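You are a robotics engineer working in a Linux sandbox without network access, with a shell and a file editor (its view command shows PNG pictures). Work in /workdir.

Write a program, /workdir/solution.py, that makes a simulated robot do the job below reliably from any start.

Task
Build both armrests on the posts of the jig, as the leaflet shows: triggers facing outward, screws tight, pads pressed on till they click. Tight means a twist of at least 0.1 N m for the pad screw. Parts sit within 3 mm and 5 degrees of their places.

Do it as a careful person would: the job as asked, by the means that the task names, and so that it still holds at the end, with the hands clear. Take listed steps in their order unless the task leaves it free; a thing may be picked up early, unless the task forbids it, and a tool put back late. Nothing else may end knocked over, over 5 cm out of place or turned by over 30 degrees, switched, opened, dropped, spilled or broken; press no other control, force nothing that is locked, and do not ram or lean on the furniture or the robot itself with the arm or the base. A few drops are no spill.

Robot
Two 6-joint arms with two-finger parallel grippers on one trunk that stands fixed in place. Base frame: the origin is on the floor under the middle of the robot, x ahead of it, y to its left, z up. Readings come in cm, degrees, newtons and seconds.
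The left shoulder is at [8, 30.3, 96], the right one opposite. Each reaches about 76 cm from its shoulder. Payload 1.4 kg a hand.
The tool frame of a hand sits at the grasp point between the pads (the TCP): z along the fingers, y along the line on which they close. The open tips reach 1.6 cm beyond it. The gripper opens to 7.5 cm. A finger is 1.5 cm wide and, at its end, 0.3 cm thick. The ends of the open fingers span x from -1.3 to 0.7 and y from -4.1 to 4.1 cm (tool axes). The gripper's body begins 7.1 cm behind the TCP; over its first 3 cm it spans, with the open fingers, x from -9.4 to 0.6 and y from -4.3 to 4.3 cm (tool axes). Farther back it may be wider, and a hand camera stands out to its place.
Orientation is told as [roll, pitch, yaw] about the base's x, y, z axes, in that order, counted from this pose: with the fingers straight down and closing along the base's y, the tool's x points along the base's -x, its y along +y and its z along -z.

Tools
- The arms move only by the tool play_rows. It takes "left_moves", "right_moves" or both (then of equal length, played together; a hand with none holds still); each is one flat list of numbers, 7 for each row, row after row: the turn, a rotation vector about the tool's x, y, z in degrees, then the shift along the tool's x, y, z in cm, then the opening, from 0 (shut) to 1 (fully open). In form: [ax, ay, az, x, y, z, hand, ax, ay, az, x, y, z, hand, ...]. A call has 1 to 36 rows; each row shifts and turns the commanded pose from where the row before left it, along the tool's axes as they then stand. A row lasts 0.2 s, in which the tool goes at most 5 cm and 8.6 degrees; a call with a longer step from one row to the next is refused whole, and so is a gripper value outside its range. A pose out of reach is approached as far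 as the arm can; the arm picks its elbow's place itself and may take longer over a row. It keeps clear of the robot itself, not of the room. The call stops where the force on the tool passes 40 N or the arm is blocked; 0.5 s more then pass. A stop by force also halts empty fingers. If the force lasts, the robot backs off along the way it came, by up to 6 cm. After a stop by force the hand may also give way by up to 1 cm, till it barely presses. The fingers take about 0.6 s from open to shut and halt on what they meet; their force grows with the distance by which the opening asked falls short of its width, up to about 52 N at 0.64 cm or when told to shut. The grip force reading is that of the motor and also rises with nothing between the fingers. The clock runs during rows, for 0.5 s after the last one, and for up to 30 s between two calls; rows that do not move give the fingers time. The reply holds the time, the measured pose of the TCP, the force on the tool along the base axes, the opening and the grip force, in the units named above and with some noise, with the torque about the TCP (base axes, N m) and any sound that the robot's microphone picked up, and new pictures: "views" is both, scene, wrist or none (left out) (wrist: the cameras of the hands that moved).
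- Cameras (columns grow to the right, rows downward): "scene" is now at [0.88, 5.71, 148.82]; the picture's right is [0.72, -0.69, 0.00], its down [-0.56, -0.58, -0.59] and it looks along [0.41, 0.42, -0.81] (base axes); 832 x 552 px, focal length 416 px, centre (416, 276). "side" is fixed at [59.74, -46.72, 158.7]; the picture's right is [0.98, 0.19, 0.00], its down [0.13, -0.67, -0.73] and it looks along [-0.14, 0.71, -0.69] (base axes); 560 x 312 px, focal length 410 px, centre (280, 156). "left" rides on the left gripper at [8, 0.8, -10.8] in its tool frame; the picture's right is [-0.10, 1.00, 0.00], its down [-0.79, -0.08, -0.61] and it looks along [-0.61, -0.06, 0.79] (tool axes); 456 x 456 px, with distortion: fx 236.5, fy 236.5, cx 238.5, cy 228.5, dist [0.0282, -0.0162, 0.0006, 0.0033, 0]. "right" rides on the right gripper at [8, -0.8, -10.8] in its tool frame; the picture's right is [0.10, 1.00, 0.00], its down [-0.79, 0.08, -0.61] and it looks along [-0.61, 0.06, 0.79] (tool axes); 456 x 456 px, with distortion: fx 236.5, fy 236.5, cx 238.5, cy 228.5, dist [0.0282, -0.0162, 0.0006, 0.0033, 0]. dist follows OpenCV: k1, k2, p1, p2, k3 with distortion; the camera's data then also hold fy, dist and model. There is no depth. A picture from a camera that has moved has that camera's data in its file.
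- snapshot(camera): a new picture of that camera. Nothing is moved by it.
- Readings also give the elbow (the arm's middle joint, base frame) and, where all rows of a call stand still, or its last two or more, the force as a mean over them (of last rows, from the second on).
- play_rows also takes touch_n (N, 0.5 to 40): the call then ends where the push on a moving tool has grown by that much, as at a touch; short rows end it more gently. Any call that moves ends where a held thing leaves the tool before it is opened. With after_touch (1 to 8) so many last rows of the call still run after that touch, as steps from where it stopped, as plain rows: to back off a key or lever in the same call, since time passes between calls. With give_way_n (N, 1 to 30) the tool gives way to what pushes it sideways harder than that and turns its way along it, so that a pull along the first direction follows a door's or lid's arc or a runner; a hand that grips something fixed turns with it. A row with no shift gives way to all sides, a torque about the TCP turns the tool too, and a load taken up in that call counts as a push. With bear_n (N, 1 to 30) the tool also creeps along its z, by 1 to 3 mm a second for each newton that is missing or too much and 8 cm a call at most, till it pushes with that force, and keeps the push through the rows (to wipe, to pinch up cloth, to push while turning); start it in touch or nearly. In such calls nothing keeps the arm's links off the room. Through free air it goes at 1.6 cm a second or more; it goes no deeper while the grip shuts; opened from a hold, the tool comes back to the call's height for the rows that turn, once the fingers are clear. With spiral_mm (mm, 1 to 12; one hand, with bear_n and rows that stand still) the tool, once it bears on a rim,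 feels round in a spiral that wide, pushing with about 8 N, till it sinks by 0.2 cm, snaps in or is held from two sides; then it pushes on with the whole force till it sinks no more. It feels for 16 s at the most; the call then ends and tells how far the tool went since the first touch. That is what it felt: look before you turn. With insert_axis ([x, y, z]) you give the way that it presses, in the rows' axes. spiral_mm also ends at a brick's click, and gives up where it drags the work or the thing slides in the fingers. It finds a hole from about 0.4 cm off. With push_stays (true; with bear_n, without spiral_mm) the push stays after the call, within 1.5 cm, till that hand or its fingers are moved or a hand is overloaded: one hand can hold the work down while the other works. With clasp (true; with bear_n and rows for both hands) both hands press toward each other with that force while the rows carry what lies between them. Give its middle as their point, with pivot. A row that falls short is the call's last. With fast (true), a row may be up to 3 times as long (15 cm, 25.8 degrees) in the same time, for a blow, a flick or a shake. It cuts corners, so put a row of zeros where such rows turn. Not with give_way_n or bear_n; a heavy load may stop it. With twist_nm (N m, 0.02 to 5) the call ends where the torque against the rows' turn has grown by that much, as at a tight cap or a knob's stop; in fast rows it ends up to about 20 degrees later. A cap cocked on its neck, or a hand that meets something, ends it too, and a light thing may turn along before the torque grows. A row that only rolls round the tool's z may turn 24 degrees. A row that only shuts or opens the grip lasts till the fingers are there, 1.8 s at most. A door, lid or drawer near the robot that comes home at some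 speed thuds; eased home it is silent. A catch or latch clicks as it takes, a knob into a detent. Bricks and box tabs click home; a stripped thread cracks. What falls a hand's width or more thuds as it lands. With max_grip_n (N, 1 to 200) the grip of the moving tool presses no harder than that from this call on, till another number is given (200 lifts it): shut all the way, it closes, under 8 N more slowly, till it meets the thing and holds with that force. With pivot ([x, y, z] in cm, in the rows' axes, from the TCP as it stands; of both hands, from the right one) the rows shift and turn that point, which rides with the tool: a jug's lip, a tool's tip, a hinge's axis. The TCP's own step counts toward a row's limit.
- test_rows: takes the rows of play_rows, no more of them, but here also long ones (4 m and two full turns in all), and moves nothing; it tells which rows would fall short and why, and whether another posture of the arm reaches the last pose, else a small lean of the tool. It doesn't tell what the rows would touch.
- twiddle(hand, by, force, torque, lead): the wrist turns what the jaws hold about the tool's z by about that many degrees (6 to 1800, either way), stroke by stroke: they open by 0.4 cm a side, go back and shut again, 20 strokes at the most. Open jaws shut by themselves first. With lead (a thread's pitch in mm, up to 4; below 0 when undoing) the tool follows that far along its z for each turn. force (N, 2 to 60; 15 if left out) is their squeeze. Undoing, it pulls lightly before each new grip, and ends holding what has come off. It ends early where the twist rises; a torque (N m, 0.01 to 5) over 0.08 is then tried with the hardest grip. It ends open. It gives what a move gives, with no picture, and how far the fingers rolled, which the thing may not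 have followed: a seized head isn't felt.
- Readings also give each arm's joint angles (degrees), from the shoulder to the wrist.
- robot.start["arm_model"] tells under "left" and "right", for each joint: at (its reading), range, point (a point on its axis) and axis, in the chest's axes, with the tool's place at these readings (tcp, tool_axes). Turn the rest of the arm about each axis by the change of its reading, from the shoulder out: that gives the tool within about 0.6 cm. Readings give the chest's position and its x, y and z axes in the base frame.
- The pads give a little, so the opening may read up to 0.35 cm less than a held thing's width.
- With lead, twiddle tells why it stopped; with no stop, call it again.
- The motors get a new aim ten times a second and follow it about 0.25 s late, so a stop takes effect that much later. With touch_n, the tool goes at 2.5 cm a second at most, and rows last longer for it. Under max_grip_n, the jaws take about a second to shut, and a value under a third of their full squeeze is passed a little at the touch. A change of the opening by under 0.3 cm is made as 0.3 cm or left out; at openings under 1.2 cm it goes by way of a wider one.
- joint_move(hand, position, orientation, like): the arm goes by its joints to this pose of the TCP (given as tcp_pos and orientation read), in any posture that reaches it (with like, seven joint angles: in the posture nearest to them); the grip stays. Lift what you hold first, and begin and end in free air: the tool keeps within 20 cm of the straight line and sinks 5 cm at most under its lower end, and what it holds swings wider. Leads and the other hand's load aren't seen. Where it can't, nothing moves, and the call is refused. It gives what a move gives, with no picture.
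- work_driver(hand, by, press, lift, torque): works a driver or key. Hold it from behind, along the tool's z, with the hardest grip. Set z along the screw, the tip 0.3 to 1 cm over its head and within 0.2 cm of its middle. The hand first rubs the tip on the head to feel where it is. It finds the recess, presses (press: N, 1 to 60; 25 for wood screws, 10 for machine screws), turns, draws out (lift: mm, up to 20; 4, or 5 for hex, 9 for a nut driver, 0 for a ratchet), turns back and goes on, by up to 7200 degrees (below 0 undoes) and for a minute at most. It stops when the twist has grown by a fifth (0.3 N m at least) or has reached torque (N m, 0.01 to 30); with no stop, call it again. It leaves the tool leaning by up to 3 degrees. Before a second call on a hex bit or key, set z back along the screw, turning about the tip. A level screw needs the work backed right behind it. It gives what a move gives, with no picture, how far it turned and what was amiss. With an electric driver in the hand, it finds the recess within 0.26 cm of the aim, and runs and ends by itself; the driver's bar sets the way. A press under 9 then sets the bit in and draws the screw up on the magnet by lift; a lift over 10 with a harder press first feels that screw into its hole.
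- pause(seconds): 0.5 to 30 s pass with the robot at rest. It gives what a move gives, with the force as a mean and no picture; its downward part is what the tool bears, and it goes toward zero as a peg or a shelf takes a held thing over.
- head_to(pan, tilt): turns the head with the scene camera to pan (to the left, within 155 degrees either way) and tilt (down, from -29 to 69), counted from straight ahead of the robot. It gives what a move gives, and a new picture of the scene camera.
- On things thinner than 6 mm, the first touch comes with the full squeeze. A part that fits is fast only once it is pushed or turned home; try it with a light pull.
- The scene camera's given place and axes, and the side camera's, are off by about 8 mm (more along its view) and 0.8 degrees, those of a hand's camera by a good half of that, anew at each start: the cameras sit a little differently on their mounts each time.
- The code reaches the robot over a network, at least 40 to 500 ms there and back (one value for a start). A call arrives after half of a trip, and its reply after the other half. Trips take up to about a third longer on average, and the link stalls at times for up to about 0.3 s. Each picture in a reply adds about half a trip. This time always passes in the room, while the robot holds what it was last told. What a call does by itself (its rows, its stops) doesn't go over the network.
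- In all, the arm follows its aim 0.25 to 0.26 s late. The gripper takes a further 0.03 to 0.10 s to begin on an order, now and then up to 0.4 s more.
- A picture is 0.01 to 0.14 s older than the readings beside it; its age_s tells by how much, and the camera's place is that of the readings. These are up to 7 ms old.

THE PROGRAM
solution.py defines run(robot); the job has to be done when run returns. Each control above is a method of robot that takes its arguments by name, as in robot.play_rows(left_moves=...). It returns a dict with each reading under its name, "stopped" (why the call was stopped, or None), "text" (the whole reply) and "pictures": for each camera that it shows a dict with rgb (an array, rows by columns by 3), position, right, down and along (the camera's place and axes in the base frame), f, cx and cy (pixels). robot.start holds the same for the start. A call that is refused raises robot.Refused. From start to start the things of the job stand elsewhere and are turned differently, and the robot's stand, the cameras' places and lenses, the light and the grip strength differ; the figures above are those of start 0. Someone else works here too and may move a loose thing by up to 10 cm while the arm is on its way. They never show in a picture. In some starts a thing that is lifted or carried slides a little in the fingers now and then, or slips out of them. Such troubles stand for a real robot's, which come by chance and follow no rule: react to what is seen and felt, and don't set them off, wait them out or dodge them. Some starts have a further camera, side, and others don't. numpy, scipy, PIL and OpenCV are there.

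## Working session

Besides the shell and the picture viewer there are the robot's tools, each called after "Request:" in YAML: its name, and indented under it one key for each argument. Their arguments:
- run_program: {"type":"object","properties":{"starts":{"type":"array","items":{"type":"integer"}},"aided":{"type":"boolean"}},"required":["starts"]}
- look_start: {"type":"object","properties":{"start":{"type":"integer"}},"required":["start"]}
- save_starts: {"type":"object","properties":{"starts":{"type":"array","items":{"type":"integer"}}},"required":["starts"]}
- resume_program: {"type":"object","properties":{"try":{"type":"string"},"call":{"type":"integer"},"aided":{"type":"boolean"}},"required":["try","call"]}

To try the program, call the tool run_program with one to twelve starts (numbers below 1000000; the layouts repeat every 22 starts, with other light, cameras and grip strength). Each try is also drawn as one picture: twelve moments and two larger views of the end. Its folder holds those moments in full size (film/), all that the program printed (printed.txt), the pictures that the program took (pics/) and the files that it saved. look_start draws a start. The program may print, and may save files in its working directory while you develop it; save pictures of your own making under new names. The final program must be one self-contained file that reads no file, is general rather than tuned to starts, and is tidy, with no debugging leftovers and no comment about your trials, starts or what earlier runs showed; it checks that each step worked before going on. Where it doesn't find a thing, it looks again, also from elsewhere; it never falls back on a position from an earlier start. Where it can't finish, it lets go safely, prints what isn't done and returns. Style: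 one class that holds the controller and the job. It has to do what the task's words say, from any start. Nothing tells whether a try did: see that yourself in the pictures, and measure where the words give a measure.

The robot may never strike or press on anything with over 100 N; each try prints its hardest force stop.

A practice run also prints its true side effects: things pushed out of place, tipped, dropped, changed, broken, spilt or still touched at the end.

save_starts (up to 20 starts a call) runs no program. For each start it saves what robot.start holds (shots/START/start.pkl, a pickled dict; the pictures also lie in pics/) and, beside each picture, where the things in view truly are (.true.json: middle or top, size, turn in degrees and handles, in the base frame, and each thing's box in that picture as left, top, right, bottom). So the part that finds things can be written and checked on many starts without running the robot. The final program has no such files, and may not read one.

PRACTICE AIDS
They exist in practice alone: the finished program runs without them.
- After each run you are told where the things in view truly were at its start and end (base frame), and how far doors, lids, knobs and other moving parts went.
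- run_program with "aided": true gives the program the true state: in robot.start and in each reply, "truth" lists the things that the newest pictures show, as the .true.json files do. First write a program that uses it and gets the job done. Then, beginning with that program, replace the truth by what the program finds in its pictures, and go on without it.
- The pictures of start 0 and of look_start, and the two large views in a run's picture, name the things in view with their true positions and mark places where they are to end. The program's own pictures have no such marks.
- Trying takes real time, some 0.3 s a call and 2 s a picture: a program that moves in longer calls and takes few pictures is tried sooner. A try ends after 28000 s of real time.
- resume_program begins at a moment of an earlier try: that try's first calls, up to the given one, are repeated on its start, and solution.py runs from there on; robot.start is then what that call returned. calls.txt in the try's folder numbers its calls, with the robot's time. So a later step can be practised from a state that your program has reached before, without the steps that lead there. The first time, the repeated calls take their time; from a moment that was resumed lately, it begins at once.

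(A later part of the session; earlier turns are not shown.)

View /workdir/v/a.png

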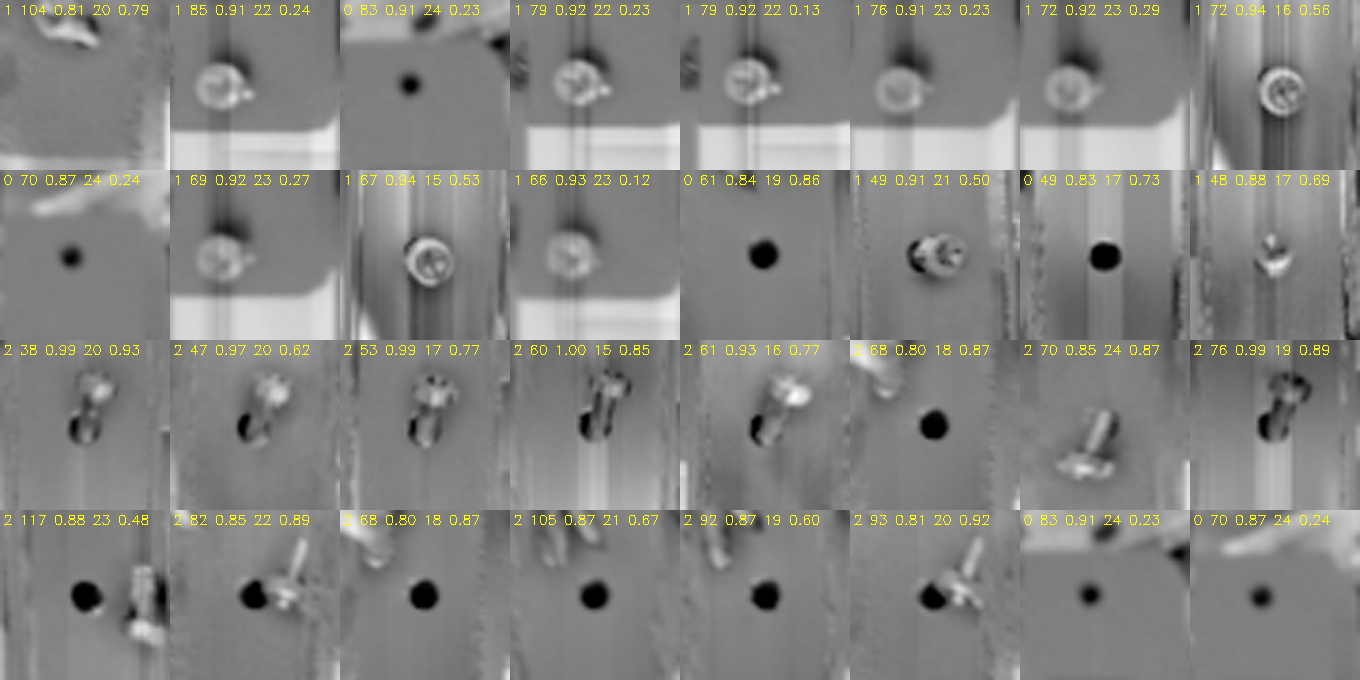

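```bash
cd /workdir && cat > t_top5.py <<'EOF'
from t_top3 import *
A=[a for a in A if a['share'][1]>.45 and a['tag']!='073_77@726']
def feats(view, hole, sig=2, rad=.5, cap=.15, edge=1.55, z=1.4,pre=0):
    x, y = np.meshgrid(*[np.arange(-2.2, 2.25, 0.1)] * 2)
    grey = brightness(view, hole, np.c_[x.ravel(), y.ravel(), np.zeros(x.size)]).reshape(x.shape)
    grey = grey - np.median(grey[abs(y[:,0])>pre], axis=0)
    detail = np.minimum(abs(grey - cv2.GaussianBlur(grey, (0, 0), sig)), cap)
    eye = apply(inv(hole), world(view.camera)[:3, 3])
    def away(pose):
        head = apply(pose, [0, 0, 0.2]);spot = eye + (head - eye) * eye[2] / (eye[2] - head[2])
        return np.hypot(x - spot[0], y - spot[1])
    free=(away(shift(z=.68))>.7)&(np.hypot(x,y)>.65)&(abs(x)<edge)&(abs(x+1.1*eye[0]/eye[2])<edge)
    ring = [(detail*free)[m].sum()/((free&m).sum()+15) for a in range(0, 360, 5) for m in [away(rot(Z, a) @ rot(Y, 65) @ shift(z=z))<rad]]
    return detail[away(shift(z=.68))<rad].mean(), max(ring), 5 * np.argmax(ring), np.percentile(grey[np.hypot(x, y) < .3], 70), detail,grey
if __name__=='__main__':
    cls=np.array([0 if not a['truth'] else 2 if a['truth'][1]>20 else 1 for a in A]);print(np.bincount(cls))
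    R=np.array([feats(a['view'],a['hole'])[:4] for a in A]);cls[R[:,3]<-.8]=0;print(np.bincount(cls),'hole grey',np.sort(R[cls==0,3])[-3:],np.sort(R[cls>0,3])[:3])
    for sig,rad,cap,pre in itertools.product((1,1.5,2.5),(.35,.5),(.08,.2),(0,.7)):
        R=np.array([feats(a['view'],a['hole'],sig,rad,cap,pre=pre)[:4] for a in A])
        s,l=np.sort(R[cls==1,1]),np.sort(R[cls==2,1]);print(sig,rad,cap,pre,'stand',np.round(s[[-1,-2,-4,-8,-30]]*1000),'lying',np.round(l[[0,1,2,3,-1]]*1000),'ratio %.2f'%(l[:2].mean()/s[-2:].mean()))
EOF
python3 t_top5.py
```

```text
[16 54 16]
[22 54 10] hole grey [-1.14 -1.13 -0.95] [-0.35 -0.31 -0.24]
1 0.35 0.08 0 stand [40. 35. 24. 16.  5.] lying [16. 20. 22. 23. 43.] ratio 0.48
1 0.35 0.08 0.7 stand [37. 31. 11.  8.  4.] lying [15. 20. 22. 23. 43.] ratio 0.52
1 0.35 0.2 0 stand [43. 38. 24. 16.  5.] lying [17. 23. 25. 31. 66.] ratio 0.49
1 0.35 0.2 0.7 stand [43. 37. 11.  8.  4.] lying [18. 23. 27. 30. 64.] ratio 0.51
1 0.5 0.08 0 stand [44. 33. 24. 16.  6.] lying [19. 22. 26. 28. 45.] ratio 0.52
1 0.5 0.08 0.7 stand [39. 36. 13.  8.  5.] lying [17. 21. 25. 26. 45.] ratio 0.51
1 0.5 0.2 0 stand [47. 36. 27. 16.  6.] lying [20. 23. 34. 35. 61.] ratio 0.52
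1 0.5 0.2 0.7 stand [40. 40. 13.  8.  5.] lying [19. 23. 33. 35. 60.] ratio 0.52
1.5 0.35 0.08 0 stand [46. 43. 31. 22.  8.] lying [22. 29. 30. 30. 50.] ratio 0.58
1.5 0.35 0.08 0.7 stand [44. 43. 19. 12.  7.] lying [22. 30. 30. 30. 49.] ratio 0.60
1.5 0.35 0.2 0 stand [66. 57. 33. 22.  8.] lying [27. 34. 35. 41. 87.] ratio 0.50
1.5 0.35 0.2 0.7 stand [63. 56. 19. 12.  7.] lying [28. 33. 36. 40. 86.] ratio 0.52
1.5 0.5 0.08 0 stand [45. 43. 33. 22.  9.] lying [25. 30. 32. 37. 54.] ratio 0.63
1.5 0.5 0.08 0.7 stand [52. 48. 21. 14.  8.] lying [23. 30. 31. 34. 54.] ratio 0.53
1.5 0.5 0.2 0 stand [59. 56. 40. 22.  9.] lying [29. 36. 42. 50. 85.] ratio 0.56
1.5 0.5 0.2 0.7 stand [64. 57. 21. 14.  8.] lying [29. 36. 41. 48. 84.] ratio 0.54
2.5 0.35 0.08 0 stand [55. 48. 42. 32. 15.] lying [36. 38. 40. 41. 54.] ratio 0.72
2.5 0.35 0.08 0.7 stand [58. 55. 39. 22. 15.] lying [37. 38. 39. 41. 52.] ratio 0.67
2.5 0.35 0.2 0 stand [98. 83. 47. 33. 15.] lying [ 46.  48.  53.  64. 105.] ratio 0.51
2.5 0.35 0.2 0.7 stand [93. 89. 42. 22. 15.] lying [46. 49. 52. 54. 99.] ratio 0.52
2.5 0.5 0.08 0 stand [54. 49. 46. 34. 19.] lying [37. 40. 42. 48. 57.] ratio 0.75
2.5 0.5 0.08 0.7 stand [67. 63. 41. 28. 16.] lying [37. 40. 41. 42. 57.] ratio 0.59
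2.5 0.5 0.2 0 stand [90. 80. 60. 34. 19.] lying [ 50.  54.  58.  71. 104.] ratio 0.61
2.5 0.5 0.2 0.7 stand [103.  94.  43.  29.  16.] lying [ 50.  54.  57.  63. 105.] ratio 0.53
```

```bash
cd /workdir; ls; wc -l src/*; cat mk.py; cat full.py; cat devb.py
```

```text
__pycache__
ba1.pkl
ba1.py
ba2.py
blk.py
blk2.py
body_fit.py
cal.pkl
cal2.pkl
cands.pkl
cfg.py
column_err.npy
dev.json
dev.py
devb.py
dv.py
e1.py
e2.py
e3.py
e4.py
e5.py
ed.py
err1.py
err2.py
exp_body.py
fg1.py
fg2.py
final.py
full.py
full_rake.py
hv.sh
hy.py
insp
jigs.pkl
jigviews.pkl
kin.py
knock.py
lay.py
light.py
lin.pkl
lp.py
mk.py
mo.py
notes.txt
nt.sh
off.py
off2.py
ov.py
p1.py
p2.py
p_a.py
pad_err.npy
pics
plate_err.npy
rel.json
rel_code.py
rel_exp.py
replay.py
resume.json
rr.sh
runs
scan.py
scr_err.py
shape.py
shape2.py
sheet.py
shots
sim.py
sim_a.txt
sim_b.txt
slips.py
sm.py
sm.sh
solution.py
spring_err.npy
src
src_drag
src_v1
src_v10
src_v2
src_v3
src_v4
src_v5
src_v6
src_v7
src_v8
src_v9
start0
sw.py
t1.py
t10.py
t11.py
t12.py
t13.py
t14.py
t15.py
t16.py
t17.py
t18.py
t19.py
t2.py
t20.py
t21.py
t22.py
t23.py
t24.py
t25.py
t26.py
t27.py
t28.py
t29.py
t3.py
t30.py
t31.py
t32.py
t33.py
t34.py
t35.py
t36.py
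t37.py
t38.py
t39.py
t4.py
t40.py
t41.py
t42.py
t43.py
t44.py
t45.py
t46.py
t47.py
t48.py
t49.py
t5.py
t50.py
t51.py
t52.py
t53.py
t54.py
t55.py
t56.py
t57.py
t58.py
t59.py
t6.py
t60.py
t61.py
t62.py
t63.py
t7.py
t70.py
t71.py
t72.py
t73.py
t74.py
t75.py
t76.py
t77.py
t8.py
t80.py
t81.py
t82.py
t83.py
t84.py
t85.py
t86.py
t87.py
t88.py
t89.py
t9.py
t90.py
t_63.py
t_65.py
t_bl.py
t_cut.py
t_cut2.py
t_f.py
t_f2.py
t_h.py
t_h2.py
t_h3.py
t_in.py
t_in2.py
t_in3.py
t_in4.py
t_l.py
t_lf.py
t_m.py
t_n2.py
t_nudge.py
t_pb.py
t_q.py
t_r.py
t_r2.py
t_rel.py
t_rel2.py
t_s.py
t_sl.py
t_st.py
t_top.py
t_top2.py
t_top3.py
t_top4.py
t_top5.py
t_tum.py
t_tw.py
t_v.py
t_vio.py
t_w.py
tab.py
tops.pkl
tops2.pkl
tr.py
trigger_err.npy
trk0.py
tw.py
v
vis0.py
x1.py
x10.py
x11.py
x12.py
x13.py
x14.py
x15.py
x16.json
x16.py
x17.py
x18.py
x2.py
x3.py
x4.py
x5.py
x6.py
x7.py
x8.py
x9.py
   219 src/a_geo.py
   241 src/b1_shapes.py
    89 src/b2_models.py
   274 src/b3_vision.py
   162 src/b4_detect.py
   391 src/c_motion.py
   360 src/d_look.py
   152 src/e_plan.py
   540 src/f_job.py
   169 src/g_main.py
  2597 total
"""Builds final.py from src/, without the development notes."""
import ast,glob,re
src=''.join(open(f).read() for f in sorted(glob.glob('/workdir/src/*.py')))
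tree=ast.parse(src);lines=src.split('\n');drop=set()
for n in ast.walk(tree):
    if isinstance(n,ast.Expr) and isinstance(n.value,ast.Call) and isinstance(n.value.func,ast.Attribute) and n.value.func.attr in('note','checkpoint'):
        drop|=set(range(n.lineno-1,n.end_lineno))
body='\n'.join(l for k,l in enumerate(lines) if k not in drop).rstrip('\n')
head='''"""Builds both armrests on the posts of the jig.

The head camera finds the jig and the parts, and pictures of the jig calibrate the arms and their cameras. One hand
brings each part to its seat while the cameras of both hands watch it. The electric driver tightens the screws till its
clutch clicks, and the pads are pressed on till they snap home.
"""
'''
out=head+body+'\n\n\ndef run(robot):\n    ArmrestBuilder(robot).run()\n'
compile(out,'final.py','exec');open('/workdir/final.py','w').write(out);print(len(out.split('\n')),'lines')
from devb import *
import json
def experiment(D):
    def far(): return max(D.loose('pad'),key=lambda t:t.pose[0,3])
    def stroke(tag,local,turn,length,force,steep):
        v,t=D.look_at(far());arm=D.arms['left']
        end=np.sign(from_shoulder(apply(t.pose,[0,-10,0]))-from_shoulder(apply(t.pose,[0,10,0])))
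        spot=apply(t.pose,np.multiply(local,[end,end,1]));way=length*(t.pose@rot(Z,turn))[:3,0]*end
        things=D.things;D.things=[x for x in things if x is not t or local[2]<2]
        found=[D.poke(arm,t,spot,way) for _ in range(8)];D.things=things
        found=[f for f in found if f[0]>0.03]
        if not found: D.note('XT',tag,'no pose');return
        tool=min(found,key=lambda f:steep*f[1][2,2])[1];push=(FINGER_ENDS,[0,0,-force])
        D.note('XRAKE',tag,apply(tool,FINGER_ENDS),way,inverse(arm,tool))
        D.jaws(arm,0,20);D.travel(arm,shift(z=3)@tool);D.line(arm,shift(z=.8)@tool)
        D.settle(arm,shift(z=.6)@tool,FINGER_ENDS,-.3,.3,.15,4);D.line(arm,tool,learn=0,push=push)
        D.note('XAT',np.round(apply(D.tool(arm),FINGER_ENDS)-spot,2),D.reply['left_wrist_force']);D.tell('pad',np.array([76,14]),'left')
        for k in (1,2,3):
            D.line(arm,shift(*way*k/3)@tool,step=.4,learn=0,push=push)
            D.note('XAT',np.round(apply(D.tool(arm),FINGER_ENDS)-spot,2),D.reply['left_wrist_force']);D.tell('pad',np.array([76,14]),'left')
        D.line(arm,shift(*way+[0,0,4])@tool,learn=0);t.distance=np.inf
    for a in (('top3',[-.8,8.3,2.72],0,4,3,1),('top8',[-.8,8.3,2.72],0,4,8,1),('top2',[0,8.3,2.72],0,3,1.5,-1),('low',[-2.2,11,.1],-45,7,1.5,1),('low2',[-2.6,10.6,.1],-35,7,1.5,1)):
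        try: D.free_hands();stroke(*a)
        except Trouble as e: D.note('XT',e)
def run(robot):
    state=None
    if robot.start['time_s']>1:
        state=json.load(open('/workdir/resume.json'))
        if isinstance(state,list): state=min(state,key=lambda f:abs(pickle.load(open(f,'rb')).get('when',0)-robot.start['time_s']))
    D=Dev(robot,state)
    try:
        if json.load(open('/workdir/dev.json')).get('exp') and any(t['name']=='arm pad' and t['centre'][0]>78 for t in robot.start.get('truth',[])):
            if not state: D.set_up();D.survey();D.locate('pad',2);D.checkpoint('pads')
            experiment(D)
        else: D.build()
        D.note('DONE' if not D.to_do() else 'GAVEUP')
    except Halt: D.note('HALTED')
    except Exception: D.note('FAILED',traceback.format_exc()[-700:])
    finally: D.save()
import pickle,sys,glob,os,traceback,time
SRC=''.join(open(f).read() for f in sorted(glob.glob('/workdir/src/*.py')))
open('/tmp/SRC.py','w').write(SRC)
exec(compile(SRC,'/tmp/SRC.py','exec'))
np.set_printoptions(precision=2,suppress=True,linewidth=220)
KIND={'arm column':'column','height trigger':'trigger','trigger spring':'spring','pad plate':'plate','pad screw':'screw','arm pad':'pad','electric cross screwdriver':'driver'}
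def overlay(view,items,others=None,box=None,sc=2,gam=.75):
    rgb=np.clip(view.rgb,0,255)
    if box is None: box=(0,0,rgb.shape[1],rgb.shape[0])
    x0,y0,x1,y1=box
    im=cv2.warpAffine(rgb,np.array([[sc,0,-x0*sc],[0,sc,-y0*sc]],float),(int((x1-x0)*sc),int((y1-y0)*sc)),flags=cv2.INTER_CUBIC)
    im=(255*(np.clip(im[...,::-1],0,255)/255.)**gam).astype(np.uint8).copy()
    for it in items:
        p,n,uv,_=outline_points(view,it,items if others is None else others)
        for u,nn in zip((uv-[x0,y0])*sc,n): cv2.circle(im,tuple(int(x) for x in np.round(u*16)),10,(255,255,0),-1,cv2.LINE_AA,4)
    return im
def around(view,p,half): 
    u=project(view,np.array(p,float));return (u[0]-half,u[1]-half,u[0]+half,u[1]+half)
def fmt(a):
    if isinstance(a,np.ndarray): return '['+' '.join('%.2f'%x if abs(x)<10 else '%.0f'%x for x in a.ravel())+']'
    return '%.2f'%a if isinstance(a,(float,np.floating)) else str(a)
def readlog(run,only=None):
    L=[]
    with open('runs/%s/log.pkl'%run,'rb') as f:
        while f.peek(1):
            e=pickle.load(f);L+=e if isinstance(e,list) else [e]
    return L
import json
class Halt(Exception): pass
class R0: start={}
class Dev(ArmrestBuilder):
    troubles=0
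    def __init__(s,robot,state=None):
        s.log=[('start',{},dict(robot.start),{})];s.marks=[];s.out=open('notes.txt','w',buffering=1);s.t0=time.time()
        if state is None: s.n=0;super().__init__(robot)
        else: vars(s).update(pickle.load(open(state,'rb')));s.sounds=[];s.robot=robot;s.reply=robot.start;s.log*=s.n+1;[vars(a).setdefault('lens',make_view(pickle.load(open('/workdir/shots/14/start.pkl','rb'))['pictures'][a.name],None,[])) for a in s.arms.values()];[vars(a).setdefault('friction',np.ones(6)) for a in s.arms.values()];[vars(p).setdefault('driven',{}) for p in s.posts];vars(s).setdefault('last_seen',np.zeros(3));vars(s).setdefault('mislaid',set());vars(s).setdefault('vain_looks',[]);vars(s).setdefault('fallen',None)
    def checkpoint(s,tag):
        if s.counted and not os.path.exists('state_inventory.pkl') and tag!='inventory': s.checkpoint('inventory')
        if not os.path.exists('state_setup.pkl') and tag!='setup': s.checkpoint('setup')
        s.when=s.reply['time_s'];s.truths(tag)
        pickle.dump({k:v for k,v in vars(s).items() if k not in('robot','log','marks','out','t0','reply','troubles')},open('state_%s.pkl'%tag,'wb'));s.note('CHECKPOINT',tag,'t=%.0f real=%.0f'%(s.reply['time_s'],time.time()-s.t0))
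    def note(s,*a,pictures=()):
        print(s.n,*map(fmt,a),file=s.out);s.troubles+=a[0]=='TROUBLE'
        for k,(v,items) in enumerate(pictures):
            it=[i for i in items if i.kind not in('jig','finger')][-1] if any(i.kind not in('jig','finger') for i in items) else items[0]
            c=apply(world(it),PARTS[it.kind].marks[0] if it.kind in PARTS else [0,0,0]);half=dict(pad=170,plate=130,column=130,driver=90,trigger=70).get(it.kind,48)
            cv2.imwrite('o%03d_%s_%d.jpg'%(s.n,a[0].split()[0],k),overlay(v,items,box=around(v,c,half),sc=230/half,gam=.7),[1,92])
    def call(s,control,**k):
        if s.robot is not R0:
            lim=json.load(open('/workdir/dev.json'))
            if time.time()-s.t0>lim['real'] or s.troubles>lim['troubles']: raise Halt('dev limit')
        d=super().call(control,**k);s.n+=1
        s.flush()
        s.log.append((control,k,dict(d),{h:dict(q=s.joints(a),aim=a.aim.copy(),read=a.read.copy(),slack=a.slack.copy(),width=a.width,mount=a.mount,held=a.held and a.held.kind,grip=a.grip,base=a.base,offset=a.offset) for h,a in s.arms.items()}))
        if d.get('truth') and d.get('pictures'): s.seen_truth={(t['name'],tuple(t['centre'])):t for t in d['truth'] if t['name'] in KIND}
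        extra=[l for l in d['text'].split('\n') if 'sound' in l.lower() or 'click' in l.lower() or 'heard' in l.lower()]
        if d.get('stopped') or extra: s.note('!! stopped',d.get('stopped'),extra)
        return d
    def play(s,arm,aims,**k):
        d=super().play(arm,aims,**k);s.log[-1][3][arm.name]['aim']=arm.aim.copy();return d
    def truths(s,tag):
        T=[t for t in getattr(s,'seen_truth',{}).values()]
        s.note('  truth',' '.join('%s(%.1f %.1f %.1f y%s t%s)'%(KIND[t['name']][:3],*t['centre'],t.get('yaw') and int(t['yaw']),t.get('tilt')) for t in T if t['centre'][2]>79.5 and KIND[t['name']]!='driver' or t.get('tilt',0)>4 and KIND[t['name']]!='screw'))
    def mark(s,*tag): s.marks.append((len(s.log)-1,*tag))
    def flush(s):
        if hasattr(s.robot,'play_rows'):
            with open('log.pkl','ab') as f:
                for e in s.log: pickle.dump(e,f)
            s.log=[]
    def save(s): s.flush();s.note('END t=%.0f real=%.0f cpu=%.0f'%(s.reply['time_s'],time.time()-s.t0,time.process_time()))
    def tell(s,kind,near,cam='scene'):
        d=s.call('snapshot',camera=cam)
        T=[t for t in d.get('truth',[]) if KIND.get(t['name'])==kind and norm(np.array(t['centre'][:2])-near[:2])<9]
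        s.note('TRUTH',kind,[(t['centre'],t.get('yaw'),t.get('tilt'),{k:v for k,v in t.items() if k not in('name','centre','size','yaw','tilt','foot_top_z')}) for t in T]);return T
```

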